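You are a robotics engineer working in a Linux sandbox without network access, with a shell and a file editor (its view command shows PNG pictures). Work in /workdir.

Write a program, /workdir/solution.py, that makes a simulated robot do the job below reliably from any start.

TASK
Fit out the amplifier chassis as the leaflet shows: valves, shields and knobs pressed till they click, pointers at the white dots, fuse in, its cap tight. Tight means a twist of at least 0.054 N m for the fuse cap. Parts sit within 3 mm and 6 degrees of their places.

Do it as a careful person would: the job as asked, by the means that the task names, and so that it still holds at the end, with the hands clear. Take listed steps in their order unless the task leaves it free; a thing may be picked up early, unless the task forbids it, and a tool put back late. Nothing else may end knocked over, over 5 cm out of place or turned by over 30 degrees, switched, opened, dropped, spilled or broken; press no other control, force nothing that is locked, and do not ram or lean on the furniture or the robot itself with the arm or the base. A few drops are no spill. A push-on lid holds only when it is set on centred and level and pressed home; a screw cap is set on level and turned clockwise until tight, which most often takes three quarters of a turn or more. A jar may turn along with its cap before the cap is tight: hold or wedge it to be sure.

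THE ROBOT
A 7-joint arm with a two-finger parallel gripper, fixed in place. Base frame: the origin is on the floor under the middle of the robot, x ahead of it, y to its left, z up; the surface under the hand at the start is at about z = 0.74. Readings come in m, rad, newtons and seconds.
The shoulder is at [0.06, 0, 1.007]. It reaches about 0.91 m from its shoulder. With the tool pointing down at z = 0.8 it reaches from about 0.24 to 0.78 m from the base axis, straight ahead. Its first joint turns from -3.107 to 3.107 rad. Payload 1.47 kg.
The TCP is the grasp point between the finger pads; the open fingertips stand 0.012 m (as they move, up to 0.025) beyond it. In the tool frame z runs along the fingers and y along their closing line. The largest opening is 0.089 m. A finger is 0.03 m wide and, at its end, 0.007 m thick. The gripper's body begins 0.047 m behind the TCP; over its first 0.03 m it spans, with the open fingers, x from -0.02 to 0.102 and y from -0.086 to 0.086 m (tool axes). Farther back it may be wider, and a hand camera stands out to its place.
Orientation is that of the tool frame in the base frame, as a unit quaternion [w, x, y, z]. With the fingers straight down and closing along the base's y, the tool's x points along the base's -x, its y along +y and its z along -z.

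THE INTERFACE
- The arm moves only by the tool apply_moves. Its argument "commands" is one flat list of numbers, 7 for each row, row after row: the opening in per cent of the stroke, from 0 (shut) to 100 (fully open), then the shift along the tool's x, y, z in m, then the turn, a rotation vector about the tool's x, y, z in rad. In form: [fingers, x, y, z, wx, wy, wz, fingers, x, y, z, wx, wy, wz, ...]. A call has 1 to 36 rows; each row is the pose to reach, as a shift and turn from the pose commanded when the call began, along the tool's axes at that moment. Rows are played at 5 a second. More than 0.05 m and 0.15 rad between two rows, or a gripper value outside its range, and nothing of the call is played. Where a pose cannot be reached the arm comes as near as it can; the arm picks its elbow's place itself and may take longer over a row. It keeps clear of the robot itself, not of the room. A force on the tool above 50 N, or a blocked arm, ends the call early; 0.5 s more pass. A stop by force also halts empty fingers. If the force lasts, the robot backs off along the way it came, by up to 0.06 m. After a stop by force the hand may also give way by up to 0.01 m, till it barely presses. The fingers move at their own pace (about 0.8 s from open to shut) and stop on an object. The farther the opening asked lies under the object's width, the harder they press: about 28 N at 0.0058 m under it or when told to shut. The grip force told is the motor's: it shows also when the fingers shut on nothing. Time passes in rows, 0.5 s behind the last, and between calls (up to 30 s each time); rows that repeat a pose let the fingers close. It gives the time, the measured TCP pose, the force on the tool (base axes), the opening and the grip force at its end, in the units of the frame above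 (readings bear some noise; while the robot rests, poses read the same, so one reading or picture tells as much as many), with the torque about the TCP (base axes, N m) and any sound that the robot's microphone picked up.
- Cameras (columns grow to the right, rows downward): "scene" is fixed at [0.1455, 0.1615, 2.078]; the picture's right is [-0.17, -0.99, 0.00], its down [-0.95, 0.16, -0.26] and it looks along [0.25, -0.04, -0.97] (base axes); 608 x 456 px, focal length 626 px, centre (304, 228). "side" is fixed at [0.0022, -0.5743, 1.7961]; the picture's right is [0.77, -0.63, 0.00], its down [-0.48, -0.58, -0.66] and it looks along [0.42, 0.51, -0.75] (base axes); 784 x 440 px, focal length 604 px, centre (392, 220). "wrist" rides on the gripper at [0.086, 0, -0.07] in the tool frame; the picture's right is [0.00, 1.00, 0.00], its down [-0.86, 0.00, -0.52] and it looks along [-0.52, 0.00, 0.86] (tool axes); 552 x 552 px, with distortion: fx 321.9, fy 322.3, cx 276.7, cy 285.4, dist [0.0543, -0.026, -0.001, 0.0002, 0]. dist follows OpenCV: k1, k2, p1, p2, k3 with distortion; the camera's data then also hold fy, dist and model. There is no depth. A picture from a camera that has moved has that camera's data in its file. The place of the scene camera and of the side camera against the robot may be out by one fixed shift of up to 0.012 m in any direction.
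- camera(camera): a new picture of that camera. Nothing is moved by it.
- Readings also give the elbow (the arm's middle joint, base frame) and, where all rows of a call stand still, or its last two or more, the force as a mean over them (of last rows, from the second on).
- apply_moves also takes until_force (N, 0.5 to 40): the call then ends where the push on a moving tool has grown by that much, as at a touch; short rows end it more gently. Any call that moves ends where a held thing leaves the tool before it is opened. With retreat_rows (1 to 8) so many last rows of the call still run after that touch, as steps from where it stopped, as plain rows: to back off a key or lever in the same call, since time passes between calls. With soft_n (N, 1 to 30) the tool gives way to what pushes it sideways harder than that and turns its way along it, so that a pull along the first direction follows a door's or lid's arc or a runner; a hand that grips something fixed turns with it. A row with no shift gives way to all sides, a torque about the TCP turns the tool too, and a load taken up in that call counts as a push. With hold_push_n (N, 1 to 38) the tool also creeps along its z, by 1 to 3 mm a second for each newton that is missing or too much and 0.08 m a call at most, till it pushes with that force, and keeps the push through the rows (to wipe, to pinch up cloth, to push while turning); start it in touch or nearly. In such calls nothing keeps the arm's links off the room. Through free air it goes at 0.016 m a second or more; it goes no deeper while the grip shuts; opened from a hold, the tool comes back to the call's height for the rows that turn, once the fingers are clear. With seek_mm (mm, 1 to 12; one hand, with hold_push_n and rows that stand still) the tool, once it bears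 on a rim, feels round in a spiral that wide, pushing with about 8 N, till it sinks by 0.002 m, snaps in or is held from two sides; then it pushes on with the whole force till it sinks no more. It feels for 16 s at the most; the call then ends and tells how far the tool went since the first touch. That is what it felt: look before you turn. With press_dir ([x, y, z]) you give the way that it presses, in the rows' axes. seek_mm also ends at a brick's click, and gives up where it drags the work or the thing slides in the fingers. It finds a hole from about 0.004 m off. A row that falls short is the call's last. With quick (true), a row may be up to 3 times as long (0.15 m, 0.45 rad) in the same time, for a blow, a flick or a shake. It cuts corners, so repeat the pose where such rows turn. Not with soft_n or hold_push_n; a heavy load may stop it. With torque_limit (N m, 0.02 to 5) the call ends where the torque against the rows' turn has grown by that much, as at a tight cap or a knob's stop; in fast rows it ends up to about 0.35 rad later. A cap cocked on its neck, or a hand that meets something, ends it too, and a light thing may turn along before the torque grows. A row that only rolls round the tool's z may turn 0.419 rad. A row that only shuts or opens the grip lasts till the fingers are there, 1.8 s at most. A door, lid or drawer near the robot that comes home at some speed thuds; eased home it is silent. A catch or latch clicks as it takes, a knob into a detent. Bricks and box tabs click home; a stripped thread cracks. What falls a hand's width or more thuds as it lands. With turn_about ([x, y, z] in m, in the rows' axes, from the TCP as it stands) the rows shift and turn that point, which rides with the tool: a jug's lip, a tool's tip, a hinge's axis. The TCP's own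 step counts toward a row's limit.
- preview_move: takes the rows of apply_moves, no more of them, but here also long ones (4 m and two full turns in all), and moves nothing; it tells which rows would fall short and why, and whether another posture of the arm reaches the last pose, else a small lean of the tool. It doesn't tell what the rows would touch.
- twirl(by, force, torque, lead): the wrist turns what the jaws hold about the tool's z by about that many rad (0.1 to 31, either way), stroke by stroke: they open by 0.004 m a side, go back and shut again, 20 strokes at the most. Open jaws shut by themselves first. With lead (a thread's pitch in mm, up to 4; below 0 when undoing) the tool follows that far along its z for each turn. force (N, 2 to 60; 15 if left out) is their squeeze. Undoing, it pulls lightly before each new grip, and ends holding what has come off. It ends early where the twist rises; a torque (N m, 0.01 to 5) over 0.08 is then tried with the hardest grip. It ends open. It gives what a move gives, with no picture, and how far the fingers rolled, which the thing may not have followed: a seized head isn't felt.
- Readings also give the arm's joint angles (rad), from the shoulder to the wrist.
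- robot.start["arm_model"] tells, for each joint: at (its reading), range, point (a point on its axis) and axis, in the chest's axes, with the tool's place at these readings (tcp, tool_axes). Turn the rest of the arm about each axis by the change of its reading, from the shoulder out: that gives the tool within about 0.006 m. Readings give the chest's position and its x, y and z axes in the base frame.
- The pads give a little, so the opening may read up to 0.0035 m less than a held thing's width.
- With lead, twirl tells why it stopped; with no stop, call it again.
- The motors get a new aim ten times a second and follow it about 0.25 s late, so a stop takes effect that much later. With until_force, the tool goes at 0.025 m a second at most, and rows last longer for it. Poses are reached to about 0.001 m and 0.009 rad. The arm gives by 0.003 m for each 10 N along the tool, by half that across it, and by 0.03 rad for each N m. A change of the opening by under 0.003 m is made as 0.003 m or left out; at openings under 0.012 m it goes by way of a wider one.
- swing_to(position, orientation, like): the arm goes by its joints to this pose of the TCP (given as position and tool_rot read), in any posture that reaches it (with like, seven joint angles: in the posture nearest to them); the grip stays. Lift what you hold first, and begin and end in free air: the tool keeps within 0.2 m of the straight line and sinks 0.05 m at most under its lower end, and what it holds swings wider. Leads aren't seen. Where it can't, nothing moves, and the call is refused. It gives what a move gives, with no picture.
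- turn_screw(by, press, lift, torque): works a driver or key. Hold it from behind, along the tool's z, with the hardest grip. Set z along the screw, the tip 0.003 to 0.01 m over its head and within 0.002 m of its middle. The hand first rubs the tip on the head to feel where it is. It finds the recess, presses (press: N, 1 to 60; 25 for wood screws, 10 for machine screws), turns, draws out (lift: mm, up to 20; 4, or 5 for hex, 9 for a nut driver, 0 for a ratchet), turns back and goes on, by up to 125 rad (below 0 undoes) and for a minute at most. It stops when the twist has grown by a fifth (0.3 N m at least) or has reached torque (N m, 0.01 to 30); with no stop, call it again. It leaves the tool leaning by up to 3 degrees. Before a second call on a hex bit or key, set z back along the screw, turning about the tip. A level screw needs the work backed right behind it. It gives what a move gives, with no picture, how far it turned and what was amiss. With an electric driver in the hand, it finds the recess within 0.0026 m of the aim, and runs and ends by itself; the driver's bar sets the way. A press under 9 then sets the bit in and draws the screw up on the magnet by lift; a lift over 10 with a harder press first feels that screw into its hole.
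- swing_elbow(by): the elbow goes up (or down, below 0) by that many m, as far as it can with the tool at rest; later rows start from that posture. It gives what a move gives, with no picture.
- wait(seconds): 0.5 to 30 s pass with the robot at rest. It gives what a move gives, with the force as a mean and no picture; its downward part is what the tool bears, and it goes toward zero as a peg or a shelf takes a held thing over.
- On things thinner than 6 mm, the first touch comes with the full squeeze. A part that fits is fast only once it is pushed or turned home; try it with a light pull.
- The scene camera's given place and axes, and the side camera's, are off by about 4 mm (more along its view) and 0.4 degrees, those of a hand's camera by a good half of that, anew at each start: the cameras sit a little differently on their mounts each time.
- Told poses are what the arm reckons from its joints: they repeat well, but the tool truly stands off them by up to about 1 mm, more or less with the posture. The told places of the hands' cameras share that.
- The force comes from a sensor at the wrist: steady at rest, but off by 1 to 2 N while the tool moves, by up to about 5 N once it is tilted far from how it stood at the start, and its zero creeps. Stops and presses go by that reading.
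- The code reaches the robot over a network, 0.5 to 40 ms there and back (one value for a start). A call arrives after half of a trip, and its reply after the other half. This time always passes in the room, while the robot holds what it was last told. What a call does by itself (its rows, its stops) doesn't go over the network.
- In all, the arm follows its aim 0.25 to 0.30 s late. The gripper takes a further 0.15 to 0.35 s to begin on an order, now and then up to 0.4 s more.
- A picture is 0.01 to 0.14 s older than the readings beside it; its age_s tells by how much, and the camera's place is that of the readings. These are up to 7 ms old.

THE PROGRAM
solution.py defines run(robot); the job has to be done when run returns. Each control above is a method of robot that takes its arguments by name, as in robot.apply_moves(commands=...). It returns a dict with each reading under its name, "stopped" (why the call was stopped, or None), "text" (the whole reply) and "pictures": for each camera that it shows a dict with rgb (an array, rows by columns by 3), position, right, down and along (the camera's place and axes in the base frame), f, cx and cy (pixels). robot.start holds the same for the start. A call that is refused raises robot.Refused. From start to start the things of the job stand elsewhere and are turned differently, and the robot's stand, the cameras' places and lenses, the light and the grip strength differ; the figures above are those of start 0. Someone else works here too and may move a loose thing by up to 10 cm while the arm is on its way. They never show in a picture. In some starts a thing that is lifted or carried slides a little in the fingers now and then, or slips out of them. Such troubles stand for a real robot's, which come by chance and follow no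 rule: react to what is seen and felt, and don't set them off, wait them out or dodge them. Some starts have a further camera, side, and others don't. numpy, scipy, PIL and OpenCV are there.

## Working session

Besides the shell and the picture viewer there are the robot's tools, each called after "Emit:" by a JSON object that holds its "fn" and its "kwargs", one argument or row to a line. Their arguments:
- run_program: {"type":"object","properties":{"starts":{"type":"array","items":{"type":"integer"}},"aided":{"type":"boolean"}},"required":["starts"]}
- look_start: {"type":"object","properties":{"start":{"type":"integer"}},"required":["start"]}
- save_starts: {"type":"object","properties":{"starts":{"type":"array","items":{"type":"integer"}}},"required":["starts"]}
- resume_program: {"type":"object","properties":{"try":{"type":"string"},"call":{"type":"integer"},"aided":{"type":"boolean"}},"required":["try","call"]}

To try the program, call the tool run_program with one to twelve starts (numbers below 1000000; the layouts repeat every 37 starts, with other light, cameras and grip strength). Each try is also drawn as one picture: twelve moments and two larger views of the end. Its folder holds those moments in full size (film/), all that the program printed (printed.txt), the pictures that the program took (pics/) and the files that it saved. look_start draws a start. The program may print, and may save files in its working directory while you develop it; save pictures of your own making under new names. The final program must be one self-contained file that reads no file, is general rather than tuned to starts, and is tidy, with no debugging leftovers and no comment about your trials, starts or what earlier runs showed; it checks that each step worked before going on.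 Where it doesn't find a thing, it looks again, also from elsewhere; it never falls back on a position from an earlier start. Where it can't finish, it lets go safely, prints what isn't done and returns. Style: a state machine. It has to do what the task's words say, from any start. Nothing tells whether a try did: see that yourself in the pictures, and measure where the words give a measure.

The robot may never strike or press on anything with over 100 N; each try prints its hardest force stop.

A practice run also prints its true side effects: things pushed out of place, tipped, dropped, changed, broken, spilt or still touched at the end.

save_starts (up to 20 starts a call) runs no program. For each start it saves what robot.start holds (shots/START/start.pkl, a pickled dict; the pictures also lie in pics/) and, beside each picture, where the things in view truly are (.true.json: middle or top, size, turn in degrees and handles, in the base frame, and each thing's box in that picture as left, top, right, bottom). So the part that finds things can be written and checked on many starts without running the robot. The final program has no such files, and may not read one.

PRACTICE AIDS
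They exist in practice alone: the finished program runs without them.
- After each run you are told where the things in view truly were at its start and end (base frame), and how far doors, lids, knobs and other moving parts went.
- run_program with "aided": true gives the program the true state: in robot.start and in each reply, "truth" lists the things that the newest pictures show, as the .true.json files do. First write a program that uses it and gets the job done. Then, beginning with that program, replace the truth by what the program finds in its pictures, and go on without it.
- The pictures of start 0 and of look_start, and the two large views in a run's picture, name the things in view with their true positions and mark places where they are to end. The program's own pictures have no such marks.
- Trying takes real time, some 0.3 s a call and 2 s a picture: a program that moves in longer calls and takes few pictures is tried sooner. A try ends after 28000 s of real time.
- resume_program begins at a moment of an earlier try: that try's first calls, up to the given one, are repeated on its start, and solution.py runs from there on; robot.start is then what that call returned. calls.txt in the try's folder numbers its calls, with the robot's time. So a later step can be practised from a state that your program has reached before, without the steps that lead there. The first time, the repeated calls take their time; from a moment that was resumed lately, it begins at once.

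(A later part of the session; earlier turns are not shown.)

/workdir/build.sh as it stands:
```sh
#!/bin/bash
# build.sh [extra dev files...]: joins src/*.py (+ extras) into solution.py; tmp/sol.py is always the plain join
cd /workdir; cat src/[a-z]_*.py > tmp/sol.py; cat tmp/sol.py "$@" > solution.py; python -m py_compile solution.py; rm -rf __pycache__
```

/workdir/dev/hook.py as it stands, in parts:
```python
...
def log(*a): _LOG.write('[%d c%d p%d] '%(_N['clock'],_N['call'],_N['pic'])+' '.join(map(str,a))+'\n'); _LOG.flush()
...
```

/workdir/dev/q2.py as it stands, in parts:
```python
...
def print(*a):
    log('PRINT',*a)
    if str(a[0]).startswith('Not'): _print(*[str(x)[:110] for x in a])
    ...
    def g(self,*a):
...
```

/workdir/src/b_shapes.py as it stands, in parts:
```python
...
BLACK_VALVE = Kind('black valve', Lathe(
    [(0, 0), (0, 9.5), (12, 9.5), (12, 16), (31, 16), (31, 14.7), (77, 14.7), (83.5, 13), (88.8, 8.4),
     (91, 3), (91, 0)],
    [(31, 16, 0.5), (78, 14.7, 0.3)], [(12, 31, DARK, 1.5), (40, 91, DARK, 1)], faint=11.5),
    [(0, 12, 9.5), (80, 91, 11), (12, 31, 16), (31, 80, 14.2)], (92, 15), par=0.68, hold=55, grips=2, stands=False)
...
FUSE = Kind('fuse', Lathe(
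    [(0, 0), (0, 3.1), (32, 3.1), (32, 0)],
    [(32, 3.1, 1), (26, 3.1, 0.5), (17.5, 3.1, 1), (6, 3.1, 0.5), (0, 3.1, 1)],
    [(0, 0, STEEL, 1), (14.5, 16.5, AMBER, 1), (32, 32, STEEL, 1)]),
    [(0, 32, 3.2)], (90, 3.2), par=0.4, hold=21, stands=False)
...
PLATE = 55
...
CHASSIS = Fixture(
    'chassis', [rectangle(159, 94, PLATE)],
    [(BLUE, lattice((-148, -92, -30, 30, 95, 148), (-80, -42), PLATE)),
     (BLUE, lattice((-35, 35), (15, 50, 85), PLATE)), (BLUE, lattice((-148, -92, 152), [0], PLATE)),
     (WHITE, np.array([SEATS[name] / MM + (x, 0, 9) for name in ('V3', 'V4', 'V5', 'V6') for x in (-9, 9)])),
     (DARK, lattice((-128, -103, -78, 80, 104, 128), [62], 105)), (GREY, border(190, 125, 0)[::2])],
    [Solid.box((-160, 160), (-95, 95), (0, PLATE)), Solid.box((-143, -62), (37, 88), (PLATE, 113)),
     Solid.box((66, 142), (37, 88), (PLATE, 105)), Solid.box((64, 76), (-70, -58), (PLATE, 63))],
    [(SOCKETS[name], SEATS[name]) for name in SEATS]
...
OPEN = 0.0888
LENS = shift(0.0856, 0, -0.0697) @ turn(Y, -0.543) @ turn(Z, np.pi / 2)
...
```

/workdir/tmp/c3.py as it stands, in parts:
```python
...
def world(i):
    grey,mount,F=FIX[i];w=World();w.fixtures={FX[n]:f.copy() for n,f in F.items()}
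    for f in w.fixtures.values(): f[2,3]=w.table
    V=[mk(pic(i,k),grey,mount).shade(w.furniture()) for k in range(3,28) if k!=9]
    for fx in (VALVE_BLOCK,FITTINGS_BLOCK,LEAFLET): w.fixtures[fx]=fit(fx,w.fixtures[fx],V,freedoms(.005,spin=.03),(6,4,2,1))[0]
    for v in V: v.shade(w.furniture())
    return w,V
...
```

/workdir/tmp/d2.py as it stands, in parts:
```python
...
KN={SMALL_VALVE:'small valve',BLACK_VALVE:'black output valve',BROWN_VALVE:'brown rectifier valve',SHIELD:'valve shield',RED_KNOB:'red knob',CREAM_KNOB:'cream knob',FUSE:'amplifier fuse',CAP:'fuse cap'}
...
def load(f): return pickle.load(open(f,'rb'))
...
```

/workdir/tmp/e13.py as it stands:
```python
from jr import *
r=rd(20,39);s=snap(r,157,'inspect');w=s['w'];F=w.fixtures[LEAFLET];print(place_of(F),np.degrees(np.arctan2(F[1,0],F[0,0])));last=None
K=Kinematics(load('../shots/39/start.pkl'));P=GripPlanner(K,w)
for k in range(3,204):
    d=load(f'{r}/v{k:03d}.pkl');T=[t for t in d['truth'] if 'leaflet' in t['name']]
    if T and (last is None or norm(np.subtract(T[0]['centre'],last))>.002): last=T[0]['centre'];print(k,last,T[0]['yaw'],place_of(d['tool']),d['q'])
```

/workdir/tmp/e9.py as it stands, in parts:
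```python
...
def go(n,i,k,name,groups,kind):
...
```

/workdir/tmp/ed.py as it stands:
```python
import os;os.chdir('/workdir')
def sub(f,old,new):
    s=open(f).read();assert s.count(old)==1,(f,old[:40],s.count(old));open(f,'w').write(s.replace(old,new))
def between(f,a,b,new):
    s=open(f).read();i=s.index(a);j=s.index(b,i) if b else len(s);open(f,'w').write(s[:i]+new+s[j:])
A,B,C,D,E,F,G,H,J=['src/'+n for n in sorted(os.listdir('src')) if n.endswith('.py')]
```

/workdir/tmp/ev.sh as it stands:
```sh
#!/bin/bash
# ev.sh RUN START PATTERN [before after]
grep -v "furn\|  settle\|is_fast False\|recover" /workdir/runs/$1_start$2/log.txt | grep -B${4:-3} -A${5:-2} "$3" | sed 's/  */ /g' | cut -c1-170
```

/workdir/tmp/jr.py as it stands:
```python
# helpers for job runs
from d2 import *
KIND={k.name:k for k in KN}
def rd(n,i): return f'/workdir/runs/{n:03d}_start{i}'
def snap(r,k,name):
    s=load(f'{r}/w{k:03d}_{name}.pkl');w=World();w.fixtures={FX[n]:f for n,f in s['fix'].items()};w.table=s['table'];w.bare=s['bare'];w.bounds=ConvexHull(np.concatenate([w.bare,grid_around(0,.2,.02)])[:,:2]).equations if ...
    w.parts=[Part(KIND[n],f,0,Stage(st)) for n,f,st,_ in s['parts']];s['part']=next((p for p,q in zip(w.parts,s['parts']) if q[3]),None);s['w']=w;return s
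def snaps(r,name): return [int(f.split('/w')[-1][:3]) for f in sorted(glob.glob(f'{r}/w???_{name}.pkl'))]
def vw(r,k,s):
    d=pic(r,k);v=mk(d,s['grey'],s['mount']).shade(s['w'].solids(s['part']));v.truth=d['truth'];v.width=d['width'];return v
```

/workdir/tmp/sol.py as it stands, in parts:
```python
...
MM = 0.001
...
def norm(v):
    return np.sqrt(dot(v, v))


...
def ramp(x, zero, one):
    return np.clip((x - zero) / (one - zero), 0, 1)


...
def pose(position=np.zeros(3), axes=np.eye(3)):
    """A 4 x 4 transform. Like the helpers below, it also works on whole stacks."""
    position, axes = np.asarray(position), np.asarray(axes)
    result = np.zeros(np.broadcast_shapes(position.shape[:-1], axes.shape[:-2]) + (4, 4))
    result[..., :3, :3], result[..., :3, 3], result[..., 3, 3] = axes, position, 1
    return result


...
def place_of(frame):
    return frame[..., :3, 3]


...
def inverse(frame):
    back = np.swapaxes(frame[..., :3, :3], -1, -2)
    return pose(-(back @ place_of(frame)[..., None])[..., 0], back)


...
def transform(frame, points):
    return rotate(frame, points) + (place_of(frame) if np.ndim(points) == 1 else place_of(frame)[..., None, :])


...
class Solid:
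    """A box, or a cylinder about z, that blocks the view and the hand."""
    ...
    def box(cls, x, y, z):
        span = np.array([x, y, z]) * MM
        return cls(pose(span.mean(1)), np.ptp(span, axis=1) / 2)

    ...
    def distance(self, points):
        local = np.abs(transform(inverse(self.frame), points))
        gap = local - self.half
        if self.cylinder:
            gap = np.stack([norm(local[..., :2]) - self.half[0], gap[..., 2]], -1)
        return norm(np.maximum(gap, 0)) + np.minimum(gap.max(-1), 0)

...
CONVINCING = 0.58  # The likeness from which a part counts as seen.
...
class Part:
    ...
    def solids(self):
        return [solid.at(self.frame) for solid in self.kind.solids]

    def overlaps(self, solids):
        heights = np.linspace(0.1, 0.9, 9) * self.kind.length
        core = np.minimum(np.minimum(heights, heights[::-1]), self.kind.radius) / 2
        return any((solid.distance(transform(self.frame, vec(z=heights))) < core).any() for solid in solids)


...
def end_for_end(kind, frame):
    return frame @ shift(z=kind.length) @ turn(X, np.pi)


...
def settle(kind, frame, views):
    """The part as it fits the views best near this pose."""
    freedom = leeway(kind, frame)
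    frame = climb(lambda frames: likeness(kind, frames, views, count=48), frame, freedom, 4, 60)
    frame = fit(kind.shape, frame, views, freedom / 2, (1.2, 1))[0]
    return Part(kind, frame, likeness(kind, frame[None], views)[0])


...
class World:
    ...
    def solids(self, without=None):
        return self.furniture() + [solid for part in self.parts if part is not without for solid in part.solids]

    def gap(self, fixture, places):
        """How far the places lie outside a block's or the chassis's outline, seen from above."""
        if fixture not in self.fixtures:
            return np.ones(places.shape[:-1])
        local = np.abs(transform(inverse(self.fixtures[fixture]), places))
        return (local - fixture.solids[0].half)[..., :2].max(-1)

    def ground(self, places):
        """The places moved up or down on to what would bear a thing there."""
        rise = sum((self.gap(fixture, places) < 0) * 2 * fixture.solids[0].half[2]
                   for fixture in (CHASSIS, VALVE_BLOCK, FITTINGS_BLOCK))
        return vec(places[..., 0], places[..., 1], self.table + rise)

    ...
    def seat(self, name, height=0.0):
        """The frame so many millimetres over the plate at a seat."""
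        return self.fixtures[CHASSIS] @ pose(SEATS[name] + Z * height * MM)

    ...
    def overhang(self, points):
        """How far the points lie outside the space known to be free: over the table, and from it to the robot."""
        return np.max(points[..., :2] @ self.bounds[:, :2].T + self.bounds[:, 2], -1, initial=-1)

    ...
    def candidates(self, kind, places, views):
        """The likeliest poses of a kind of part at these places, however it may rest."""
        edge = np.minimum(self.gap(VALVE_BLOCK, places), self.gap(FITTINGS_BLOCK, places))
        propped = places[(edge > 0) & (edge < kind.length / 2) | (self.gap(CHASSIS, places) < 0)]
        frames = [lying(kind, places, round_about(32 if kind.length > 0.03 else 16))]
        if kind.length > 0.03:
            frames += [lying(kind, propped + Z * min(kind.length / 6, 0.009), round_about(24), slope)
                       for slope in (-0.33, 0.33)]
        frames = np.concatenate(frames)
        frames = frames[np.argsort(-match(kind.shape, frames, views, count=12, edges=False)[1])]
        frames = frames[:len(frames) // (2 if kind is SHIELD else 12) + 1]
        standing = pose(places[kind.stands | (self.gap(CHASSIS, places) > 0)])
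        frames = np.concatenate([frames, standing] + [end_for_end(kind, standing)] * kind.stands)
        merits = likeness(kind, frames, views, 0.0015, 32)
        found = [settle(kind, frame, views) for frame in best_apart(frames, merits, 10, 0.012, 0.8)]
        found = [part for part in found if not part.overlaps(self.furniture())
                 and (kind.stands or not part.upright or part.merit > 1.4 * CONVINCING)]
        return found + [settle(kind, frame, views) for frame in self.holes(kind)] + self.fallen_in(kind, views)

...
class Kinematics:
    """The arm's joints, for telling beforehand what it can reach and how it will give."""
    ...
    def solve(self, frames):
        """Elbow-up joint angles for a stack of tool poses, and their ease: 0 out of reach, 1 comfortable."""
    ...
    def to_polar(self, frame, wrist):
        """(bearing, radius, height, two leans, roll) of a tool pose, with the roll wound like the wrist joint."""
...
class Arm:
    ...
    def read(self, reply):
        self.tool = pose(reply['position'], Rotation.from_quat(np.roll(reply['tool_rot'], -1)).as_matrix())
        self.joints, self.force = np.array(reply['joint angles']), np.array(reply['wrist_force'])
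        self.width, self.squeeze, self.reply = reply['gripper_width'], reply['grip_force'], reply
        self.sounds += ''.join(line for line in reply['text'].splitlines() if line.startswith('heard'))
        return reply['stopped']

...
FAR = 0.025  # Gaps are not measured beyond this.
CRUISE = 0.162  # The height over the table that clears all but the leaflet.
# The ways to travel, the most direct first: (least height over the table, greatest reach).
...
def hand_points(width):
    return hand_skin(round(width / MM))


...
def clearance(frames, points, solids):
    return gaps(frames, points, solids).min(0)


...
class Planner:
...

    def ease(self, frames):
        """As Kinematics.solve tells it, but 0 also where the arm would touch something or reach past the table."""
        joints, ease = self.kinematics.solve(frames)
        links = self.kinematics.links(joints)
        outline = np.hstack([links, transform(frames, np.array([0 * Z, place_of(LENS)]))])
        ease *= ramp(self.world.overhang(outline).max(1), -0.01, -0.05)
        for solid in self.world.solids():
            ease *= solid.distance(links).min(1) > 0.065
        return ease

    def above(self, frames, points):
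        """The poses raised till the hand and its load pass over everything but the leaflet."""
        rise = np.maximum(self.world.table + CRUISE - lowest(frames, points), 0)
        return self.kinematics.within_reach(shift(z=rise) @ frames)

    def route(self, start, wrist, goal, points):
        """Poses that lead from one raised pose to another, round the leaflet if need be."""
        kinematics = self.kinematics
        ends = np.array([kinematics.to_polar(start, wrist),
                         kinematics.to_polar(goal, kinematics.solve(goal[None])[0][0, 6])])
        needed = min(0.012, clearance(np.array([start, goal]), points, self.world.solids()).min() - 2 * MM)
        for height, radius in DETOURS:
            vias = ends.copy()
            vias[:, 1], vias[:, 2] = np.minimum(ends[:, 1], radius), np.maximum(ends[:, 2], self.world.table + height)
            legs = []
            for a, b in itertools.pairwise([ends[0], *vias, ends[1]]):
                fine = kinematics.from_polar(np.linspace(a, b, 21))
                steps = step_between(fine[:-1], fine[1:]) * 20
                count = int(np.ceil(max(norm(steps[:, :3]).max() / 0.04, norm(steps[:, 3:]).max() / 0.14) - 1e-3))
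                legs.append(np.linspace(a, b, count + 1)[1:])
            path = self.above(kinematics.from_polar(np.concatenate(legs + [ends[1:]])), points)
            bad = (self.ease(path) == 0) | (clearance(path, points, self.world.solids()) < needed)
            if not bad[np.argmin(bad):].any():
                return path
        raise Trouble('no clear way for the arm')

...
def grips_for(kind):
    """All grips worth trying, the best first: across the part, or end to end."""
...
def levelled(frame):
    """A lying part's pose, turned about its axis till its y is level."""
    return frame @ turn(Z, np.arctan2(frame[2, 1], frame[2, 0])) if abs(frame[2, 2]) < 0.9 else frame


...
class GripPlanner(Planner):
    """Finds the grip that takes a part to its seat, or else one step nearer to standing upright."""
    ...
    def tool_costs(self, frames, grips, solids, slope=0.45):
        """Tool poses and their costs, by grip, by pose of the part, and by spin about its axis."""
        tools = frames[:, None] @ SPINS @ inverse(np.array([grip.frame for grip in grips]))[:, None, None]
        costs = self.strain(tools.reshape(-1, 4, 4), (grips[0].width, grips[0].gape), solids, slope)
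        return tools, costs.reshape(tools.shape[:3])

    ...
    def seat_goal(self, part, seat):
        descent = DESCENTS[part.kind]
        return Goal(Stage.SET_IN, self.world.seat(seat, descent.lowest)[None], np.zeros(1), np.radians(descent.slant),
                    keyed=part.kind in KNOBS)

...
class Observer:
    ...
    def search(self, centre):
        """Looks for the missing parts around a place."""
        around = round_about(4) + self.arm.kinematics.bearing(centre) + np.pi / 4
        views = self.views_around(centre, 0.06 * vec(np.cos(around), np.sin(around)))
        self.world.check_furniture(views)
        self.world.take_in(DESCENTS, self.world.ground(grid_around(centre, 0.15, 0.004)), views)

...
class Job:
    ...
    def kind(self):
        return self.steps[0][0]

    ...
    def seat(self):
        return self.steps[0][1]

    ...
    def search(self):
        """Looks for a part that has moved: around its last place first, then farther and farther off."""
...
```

```bash
cd /workdir/tmp; cat >> e13.py <<'E'
a,b=(load(f'{r}/v{k:03d}.pkl') for k in (199,200));print(place_of(a['tool']),a['q'],[t['centre'] for t in a['truth'] if 'leaflet' in t['name']])
for k in (197,198,199,200):
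  a,b=(load(f'{r}/v{j:03d}.pkl') for j in (k-1,k));print(k,place_of(a['tool']),a['q'],[t['centre'] for t in a['truth'] if 'leaflet' in t['name']])
  pts=hand_points(OPEN);path=P.route(a['tool'],a['q'][6],b['tool'],pts);print(len(path),'r',norm(place_of(path)[:,:2]).min(),'z',path[:,2,3].max(),(clearance(path,pts,w.solids())*1000).round().astype(int),P.ease(path).round(1))
E
python e13.py | tail -n +4; grep -n "t14[3-7].\.. " ../runs/020_start39/moves.txt | sed 's/ tq\[[^]]*\]//; s/  */ /g' | cut -c1-150 | sed -n 12,22p; ./ev.sh 020 39 "c629" 6 0
```

```text
[ 0.75 -0.09  0.92] [-0.12  0.94  0.    0.75  0.    1.44  0.19] [[0.732, 0.255, 0.873]]
197 [ 0.72 -0.02  0.92] [-0.32  0.59  0.28  1.44  0.12  0.98 -1.1 ] [[0.732, 0.255, 0.873]]
4 r 0.6846764053186003 z 0.9495 [25 25 25 25] [1. 1. 1. 1.]
198 [ 0.68 -0.02  0.95] [-0.38  0.56  0.28  1.4   0.29  1.21 -0.88] [[0.732, 0.255, 0.873]]
22 r 0.6856178392176167 z 0.9488285714285714 [25 25 25 25 25 25 25 25 25 25 25 25 25 25 25 25 25 25 25 25 25 25] [1. 1. 1. 1. 1. 1. 1. 1. 1. 1. 1. 1. 1. 1. 1. 1. 1. 1. 1. 1. 1. 1.]
199 [ 0.7  -0.01  0.94] [ 0.18  0.67 -0.31  1.22  0.2   1.28  2.08] [[0.732, 0.255, 0.873]]
15 r 0.7081525012641707 z 0.9346499999999999 [25 25 25 25 25 25 25 25 25 25 25 25 25 25 25] [1.  1.  1.  1.  1.  1.  1.  1.  1.  1.  1.  1.  1.  0.9 0.9]
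200 [ 0.75 -0.09  0.92] [-0.12  0.94  0.    0.75  0.    1.44  0.19] [[0.732, 0.255, 0.873]]
20 r 0.7225409400165502 z 0.9346 [ 6 -3 -3 -7 -6 -6 -5 -5 -4  6 22 25 25 25 25 25 25 25 25 25] [0.9 0.9 0.9 0.9 0.9 0.9 0.9 0.9 0.9 1.  1.  1.  1.  1.  1.  1.  1.  1.  1.  1. ]
556:c756 t1471.7 p[468.7 470.6 921.8] f[-1. -0.9 0.5] w88.8 g0.2 q[ 0.86 0.57 -0.01 1.39 0. 1.19 2.43] []
557:c758 t1475.4 p[512.1 520.2 935.1] f[-0.7 -1.1 0.9] w88.8 g0.0 q[ 0.76 0.92 0.23 0.77 -0.18 1.46 0.92] []
558:c762 t1477.7 p[ 352. 464.9 1065.6] f[-1.6 -0.9 0.8] w88.8 g0.0 q[ 1.01 0.27 0.15 1.44 -0.34 1.48 1.76] []
559:c764 t1479.6 p[ 489. 344.8 1064.8] f[-1.2 -0.6 0.8] w88.8 g0.1 q[ 0.8 0.27 0. 1.44 -0.3 1.48 1.73] []
[1206 c612 p155] height_of 14.3
[1208 c614 p155] sinks 14.1
[1212 c617 p155] height_of 14.8
[1214 c619 p155] sinks 14.5
[1217 c622 p155] height_of 16.4
[1222 c627 p155] sinks 15.2
[1225 c629 p155] insert (1s)
```

```bash
cd /workdir/tmp; cat > ed8.py <<'E'
from ed import *
between(F,"    def ease(self, frames):","    def above(self",'''    def arm_room(self, joints):
        """The gap between the wrist or forearm and the nearest thing."""
        links = self.kinematics.links(joints)
        distances = [solid.distance(links).min(1) for solid in self.world.solids()]
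        return np.min(distances + [np.ones(len(joints))], 0) - LINK_RADIUS

    def ease(self, frames):
        """As Kinematics.solve tells it, but 0 also where the arm would touch something or reach past the table."""
        joints, ease = self.kinematics.solve(frames)
        outline = np.hstack([self.kinematics.links(joints), transform(frames, np.array([0 * Z, place_of(LENS)]))])
        return ease * ramp(self.world.overhang(outline).max(1), -0.01, -0.05) * (self.arm_room(joints) > MARGIN)

''')
sub(F,"""CRUISE = 0.162 ""","""MARGIN = 0.012  # The gap that the moving arm keeps.
LINK_RADIUS = 0.053
CRUISE = 0.162 """)
sub(F,"""        kinematics = self.kinematics
        ends = np.array([kinematics.to_polar(start, wrist),""","""        kinematics, solids = self.kinematics, self.world.solids()

        def room(frames):
            return min(clearance(frames, points, solids).min(), self.arm_room(kinematics.solve(frames)[0]).min())

        ends = np.array([kinematics.to_polar(start, wrist),""")
sub(F,"min(0.012, clearance(np.array([start, goal]), points, self.world.solids()).min() - 2 * MM)","min(MARGIN, room(np.array([start, goal])) - 2 * MM)")
sub(F,"""            bad = (self.ease(path) == 0) | (clearance(path, points, self.world.solids()) < needed)
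            if not bad[np.argmin(bad):].any():
""","""            awkward = self.ease(path) == 0
            if room(path) >= needed and not awkward[np.argmin(awkward):].any():
""")
sub(B,"""Solid.box((64, 76), (-70, -58), (PLATE, 63))],""","""Solid.box((64, 76), (-70, -58), (PLATE, 63)),
     Solid.box((-153, -52), (47, 78), (PLATE, 59)), Solid.box((56, 152), (47, 78), (PLATE, 59))],""")
sub(D,"""        standing = pose(places[kind.stands | (self.gap(CHASSIS, places) > 0)])
        frames = np.concatenate([frames, standing] + [end_for_end(kind, standing)] * kind.stands)
""","""        frames = np.concatenate([frames, pose(places)] + [end_for_end(kind, pose(places))] * kind.stands)
""")
sub(D,"and (kind.stands or not part.upright or part.merit > 1.4 * CONVINCING)]","and (kind is not FUSE or not part.upright or part.merit > 1.4 * CONVINCING)]")
sub(D,"self.kind.radius) / 2\n","self.kind.radius) / 3\n")
E
python ed8.py; cd ..; ./build.sh dev/hook.py dev/q2.py; grep -v "furn\|  settle\|is_fast\|recover\|choose =\|height_of\|sinks\|\] pick " runs/020_start56/log.txt | awk '/FORCED DROP fuse/{f=1} f' | sed 's/  */ /g' | cut -c1-150 | head -24; cd tmp; python - <<'E'
from e9 import *
go(20,39,151,'search',[(89,92)],BLACK_VALVE);go(20,39,157,'inspect',[(158,161)],BLACK_VALVE)
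go(17,15,101,'search',[(98,101)],FUSE);go(17,10,205,'search',[(202,205)],FUSE);go(17,12,132,'search',[(130,132)],FUSE)
import re
for i in (59,50):
    L=open(rd(20,i)+'/log.txt').read();k=int(re.search(r'p(\d+)\] PRINT insert: FORCED DROP fuse',L).group(1));go(20,i,k,'recover',[(k+1,k+4)],FUSE)
E
```

```text
[1128 c626 p104] PRINT insert: FORCED DROP fuse
[1162 c646 p112] search (6s)
[1171 c651 p114] seen n2 1.02 mouth 0.00
[1171 c651 p114] inspect true-est [-0.3 -0.3 0.2] tilt 90/90 yaw -140.0/130.1 (3s)
[1194 c657 p114] shove (3s)
[1213 c667 p118] search (3s)
[1223 c672 p120] seen n2 0.92 mouth 0.00
[1223 c672 p120] inspect true-est [ 0.2 -0.4 0.2] tilt 90/90 yaw 40.0/-49.8 (2s)
[1244 c678 p120] shove (2s)
[1263 c688 p124] search (2s)
[1274 c694 p126] seen n2 1.00 mouth 0.00
[1274 c694 p126] inspect true-est [-0.1 -0.3 0.2] tilt 90/90 yaw 40.0/-49.6 (2s)
[1294 c700 p126] shove (2s)
[1313 c710 p130] search (3s)
[1323 c715 p132] seen n2 1.06 mouth 0.00
[1323 c715 p132] inspect true-est [-0.3 -0.2 0.2] tilt 90/90 yaw 40.0/129.5 -> LAID_OUT lean 0 slant 90 w 32 cost 24.9 (3s)
[1335 c719 p133] last_look true-est [-0.1 -0.4 0.2] tilt 90/90 yaw 40.0/129.4 (0s)
[1352 c727 p134] carry w 31.9 g17 true-est [ 0.1 0.1 -0.3] tilt 90/90 yaw 0.0/0.2 plan [ 0.3 0.1 -0.3] tilt 9 (0s)
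[1359 c731 p134] set_down true-est [-0.1 0. 16.2] tilt 90/90 yaw 0.0/90.2 (0s)
[1370 c737 p136] seen n2 1.16 mouth 0.00
[1370 c737 p136] inspect true-est [ 0.6 -0.4 0.2] tilt 90/90 yaw 0.0/90.1 (2s)
[1392 c743 p136] shove (5s)
[1411 c753 p140] search (2s)
[1420 c758 p142] seen n2 1.15 mouth 0.00
39 89 true at 80 ['0.91 L t0 [ 34 -44 100] TRUE']
39 158 true at 106 ['0.84 L t0 [ 32 -46 100] TRUE']
15 98 true at 51 []
10 202 true at 50 ['0.86 L t90 [180 -89   3] TRUE', '0.84 L t90 [180 -89   3] TRUE', '0.50 L t90 [180 -89   3] TRUE']
12 130 true at 52 ['1.15 L t111 [110 -64  65] TRUE', '0.61 S t0 [122 -65  61]']
59 130 true at 52 []
50 120 true at 48 ['1.21 L t90 [83 14 57] TRUE', '1.09 L t90 [83 14 57] TRUE']
```

```bash
cd /workdir/tmp; cat > e14.py <<'E'
from jr import *
s=snap(rd(20,56),136,'inspect');w=s['w'];p=s['part'];P=GripPlanner(Kinematics(load('../shots/19/start.pkl')),w);so=w.solids(p);print(p.middle,w.table,place_of(w.seat('FUSE')))
for sl in (30,38,45,60,75):
    G=[g for g in grips_for(FUSE) if abs(np.degrees(g.slant)-sl)<1 and g.width<.01]
    a=P.tool_costs(levelled(p.frame)[None],G,so)[1].min((1,2));b=P.tool_costs(P.seat_goal(p,'FUSE').frames,G,so,.21)[1].min((1,2))
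    print(sl,len(G),'pick',np.isfinite(a).sum(),a.min(),'put',np.isfinite(b).sum(),b.min(),'both',(a+b).min())
r=rd(20,59);s=snap(r,129,'recover');w=s['w'];s['part']=None;w.parts=[p for p in w.parts if p.kind is not FUSE];V=[vw(r,j,s) for j in range(130,134)]
T=[t for v in V for t in v.truth if t['name']==KN[FUSE]][0];q=settle(FUSE,pose(w.ground(np.array(T['centre']))),V);print(T['tilt'],q.merit,transform(inverse(w.fixtures[CHASSIS]),q.middle)*1000)
E
python e14.py
```

```text
[ 0.63 -0.05  0.74] 0.739575459985051 [0.24 0.25 0.79]
30 122 pick 0 inf put 32 0.6610386423841962 both inf
38 130 pick 0 inf put 28 0.44931360922080366 both inf
45 136 pick 0 inf put 22 0.46044968578928736 both inf
60 148 pick 0 inf put 12 0.7125362258605509 both inf
75 160 pick 0 inf put 0 inf both inf
0 1.2889436265596979 [58.15 52.29 71.18]
```

```bash
cd /workdir && wc -l src/*.py && cat tmp/e14.py && cat build.sh
```

```text
   176 src/a_base.py
   267 src/b_shapes.py
   215 src/c_vision.py
   258 src/d_world.py
   146 src/e_arm.py
   128 src/f_plan.py
   233 src/g_grip.py
   184 src/h_eyes.py
   387 src/i_job.py
  1994 total
from jr import *
s=snap(rd(20,56),136,'inspect');w=s['w'];p=s['part'];P=GripPlanner(Kinematics(load('../shots/19/start.pkl')),w);so=w.solids(p);print(p.middle,w.table,place_of(w.seat('FUSE')))
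for sl in (30,38,45,60,75):
    G=[g for g in grips_for(FUSE) if abs(np.degrees(g.slant)-sl)<1 and g.width<.01]
    a=P.tool_costs(levelled(p.frame)[None],G,so)[1].min((1,2));b=P.tool_costs(P.seat_goal(p,'FUSE').frames,G,so,.21)[1].min((1,2))
    print(sl,len(G),'pick',np.isfinite(a).sum(),a.min(),'put',np.isfinite(b).sum(),b.min(),'both',(a+b).min())
r=rd(20,59);s=snap(r,129,'recover');w=s['w'];s['part']=None;w.parts=[p for p in w.parts if p.kind is not FUSE];V=[vw(r,j,s) for j in range(130,134)]
T=[t for v in V for t in v.truth if t['name']==KN[FUSE]][0];q=settle(FUSE,pose(w.ground(np.array(T['centre']))),V);print(T['tilt'],q.merit,transform(inverse(w.fixtures[CHASSIS]),q.middle)*1000)
#!/bin/bash
# build.sh [extra dev files...]: joins src/*.py (+ extras) into solution.py; tmp/sol.py is always the plain join
cd /workdir; cat src/[a-z]_*.py > tmp/sol.py; cat tmp/sol.py "$@" > solution.py; python -m py_compile solution.py; rm -rf __pycache__
```

```bash
cd /workdir && cat src/f_plan.py
```

```text
# ------------------------------------------------------------------------------------ planning

FAR = 0.025  # Gaps are not measured beyond this.
MARGIN = 0.012  # The gap that the moving arm keeps.
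LINK_RADIUS = 0.053
CRUISE = 0.162  # The height over the table that clears all but the leaflet.
# The ways to travel, the most direct first: (least height over the table, greatest reach).
DETOURS = (0, 1), (0, 0.6), (0.25, 0.6), (0, 0.5), (0.25, 0.5), (0.33, 0.6), (0.33, 0.5), (0.4, 0.42)


def skin(solid, spacing):
    """Points all over a solid's faces."""
    points = vec(*combinations(*(np.linspace(-half, half, int(2 * half / spacing) + 2) for half in solid.half)))
    points = points[(abs(points) >= solid.half).any(1)]
    if solid.cylinder:
        points[:, :2] /= np.maximum(norm(points[:, :2]) / solid.half[0], 1)[:, None]
    return transform(solid.frame, points)


@functools.cache
def hand_skin(millimetres):
    return np.concatenate([skin(solid, max(0.004, -0.13 * solid.frame[2, 3]))
                           for solid in hand_solids(millimetres * MM)]).astype(np.float32)


def hand_points(width):
    return hand_skin(round(width / MM))


@functools.cache
def part_points(kind):
    return np.concatenate([skin(solid, 0.004) for solid in kind.solids]).astype(np.float32)


def gaps(frames, points, solids, far=FAR):
    """For each solid and each pose, the least distance to the points that ride with the pose, up to far."""
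    points = transform(frames.astype(np.float32), points.astype(np.float32))
    least = np.full((len(solids) + 1, len(frames)), far)
    x, y, z = np.ascontiguousarray(np.moveaxis(points, -1, 0))
    lows, highs = (np.stack([extreme(column, 1) for column in (x, y, z)], -1) for extreme in (np.min, np.max))
    for row, solid in zip(least, solids):
        low, high = solid.corners().min(0) - far, solid.corners().max(0) + far
        if ((low < highs) & (high > lows)).all(1).any():
            near = np.nonzero((z < high[2]) & (x > low[0]) & (x < high[0]) & (y > low[1]) & (y < high[1]))
            np.minimum.at(row, near[0], solid.distance(points[near]))
    return least


def clearance(frames, points, solids):
    return gaps(frames, points, solids).min(0)


def lowest(frames, points):
    return (frames[..., 2, :3] @ points.T).min(-1) + frames[..., 2, 3]


class Planner:
    """Chooses poses and paths that the arm can reach and that keep clear of the known world."""

    def __init__(self, kinematics, world):
        self.kinematics, self.world = kinematics, world

    def arm_room(self, joints):
        """The gap between the wrist or forearm and the nearest thing."""
        links = self.kinematics.links(joints)
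        distances = [solid.distance(links).min(1) for solid in self.world.solids()]
        return np.min(distances + [np.ones(len(joints))], 0) - LINK_RADIUS

    def ease(self, frames):
        """As Kinematics.solve tells it, but 0 also where the arm would touch something or reach past the table."""
        joints, ease = self.kinematics.solve(frames)
        outline = np.hstack([self.kinematics.links(joints), transform(frames, np.array([0 * Z, place_of(LENS)]))])
        return ease * ramp(self.world.overhang(outline).max(1), -0.01, -0.05) * (self.arm_room(joints) > MARGIN)

    def above(self, frames, points):
        """The poses raised till the hand and its load pass over everything but the leaflet."""
        rise = np.maximum(self.world.table + CRUISE - lowest(frames, points), 0)
        return self.kinematics.within_reach(shift(z=rise) @ frames)

    def route(self, start, wrist, goal, points):
        """Poses that lead from one raised pose to another, round the leaflet if need be."""
        kinematics, solids = self.kinematics, self.world.solids()

        def room(frames):
            return min(clearance(frames, points, solids).min(), self.arm_room(kinematics.solve(frames)[0]).min())

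        ends = np.array([kinematics.to_polar(start, wrist),
                         kinematics.to_polar(goal, kinematics.solve(goal[None])[0][0, 6])])
        needed = min(MARGIN, room(np.array([start, goal])) - 2 * MM)
        for height, radius in DETOURS:
            vias = ends.copy()
            vias[:, 1], vias[:, 2] = np.minimum(ends[:, 1], radius), np.maximum(ends[:, 2], self.world.table + height)
            legs = []
            for a, b in itertools.pairwise([ends[0], *vias, ends[1]]):
                fine = kinematics.from_polar(np.linspace(a, b, 21))
                steps = step_between(fine[:-1], fine[1:]) * 20
                count = int(np.ceil(max(norm(steps[:, :3]).max() / 0.04, norm(steps[:, 3:]).max() / 0.14) - 1e-3))
                legs.append(np.linspace(a, b, count + 1)[1:])
            path = self.above(kinematics.from_polar(np.concatenate(legs + [ends[1:]])), points)
            awkward = self.ease(path) == 0
            if room(path) >= needed and not awkward[np.argmin(awkward):].any():
                return path
        raise Trouble('no clear way for the arm')

    def viewpoint(self, target, direction, start, wrist, without=None, remove=0.2):
        """A tool pose from which the camera sees the target from about that direction, or None."""
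        yaw, lean_x, lean_y, right, down, far = combinations(
            round_about(20), (-0.3, 0, 0.3), (-0.3, 0, 0.3, 0.55), (-0.3, 0, 0.3), (-0.45, -0.25, -0.05),
            (1, 1.15, 1.3, 1.5, 1.75))
        frames = turn(Z, yaw) @ DOWN @ turn(vec(lean_x, lean_y))
        back = -(frames[:, :3, :3] @ rotate(LENS, unit(vec(right, down, 1)))[..., None])[..., 0]
        frames[:, :3, 3] = target + back * (remove * far)[:, None] - rotate(frames, place_of(LENS))
        roll = wrap(self.kinematics.bearing(place_of(frames)) - yaw - np.pi)
        cost = (4 * angle_between(back, direction) + 2 * far + 0.6 * np.hypot(lean_x, lean_y) + abs(right)
                + 2 * abs(down + 0.2) + 0.15 * abs(roll - wrist) + norm(place_of(frames) - place_of(start)))
        solids, points = self.world.solids(without), hand_points(OPEN)
        usable = (lowest(frames, points) > self.world.table + CRUISE) & (abs(roll) < 2.6)
        for solid in solids:
            usable &= solid.depth(target, back) > remove * far
        frames = frames[usable][np.argsort(cost[usable])]
        for batch in np.array_split(frames, len(frames) // 100 + 1) if len(frames) else ():
            batch = batch[self.ease(batch) > 0.3]
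            batch = batch[clearance(batch, points, solids) > 0.02] if len(batch) else batch
            if len(batch):
                return batch[0]
        return None
```

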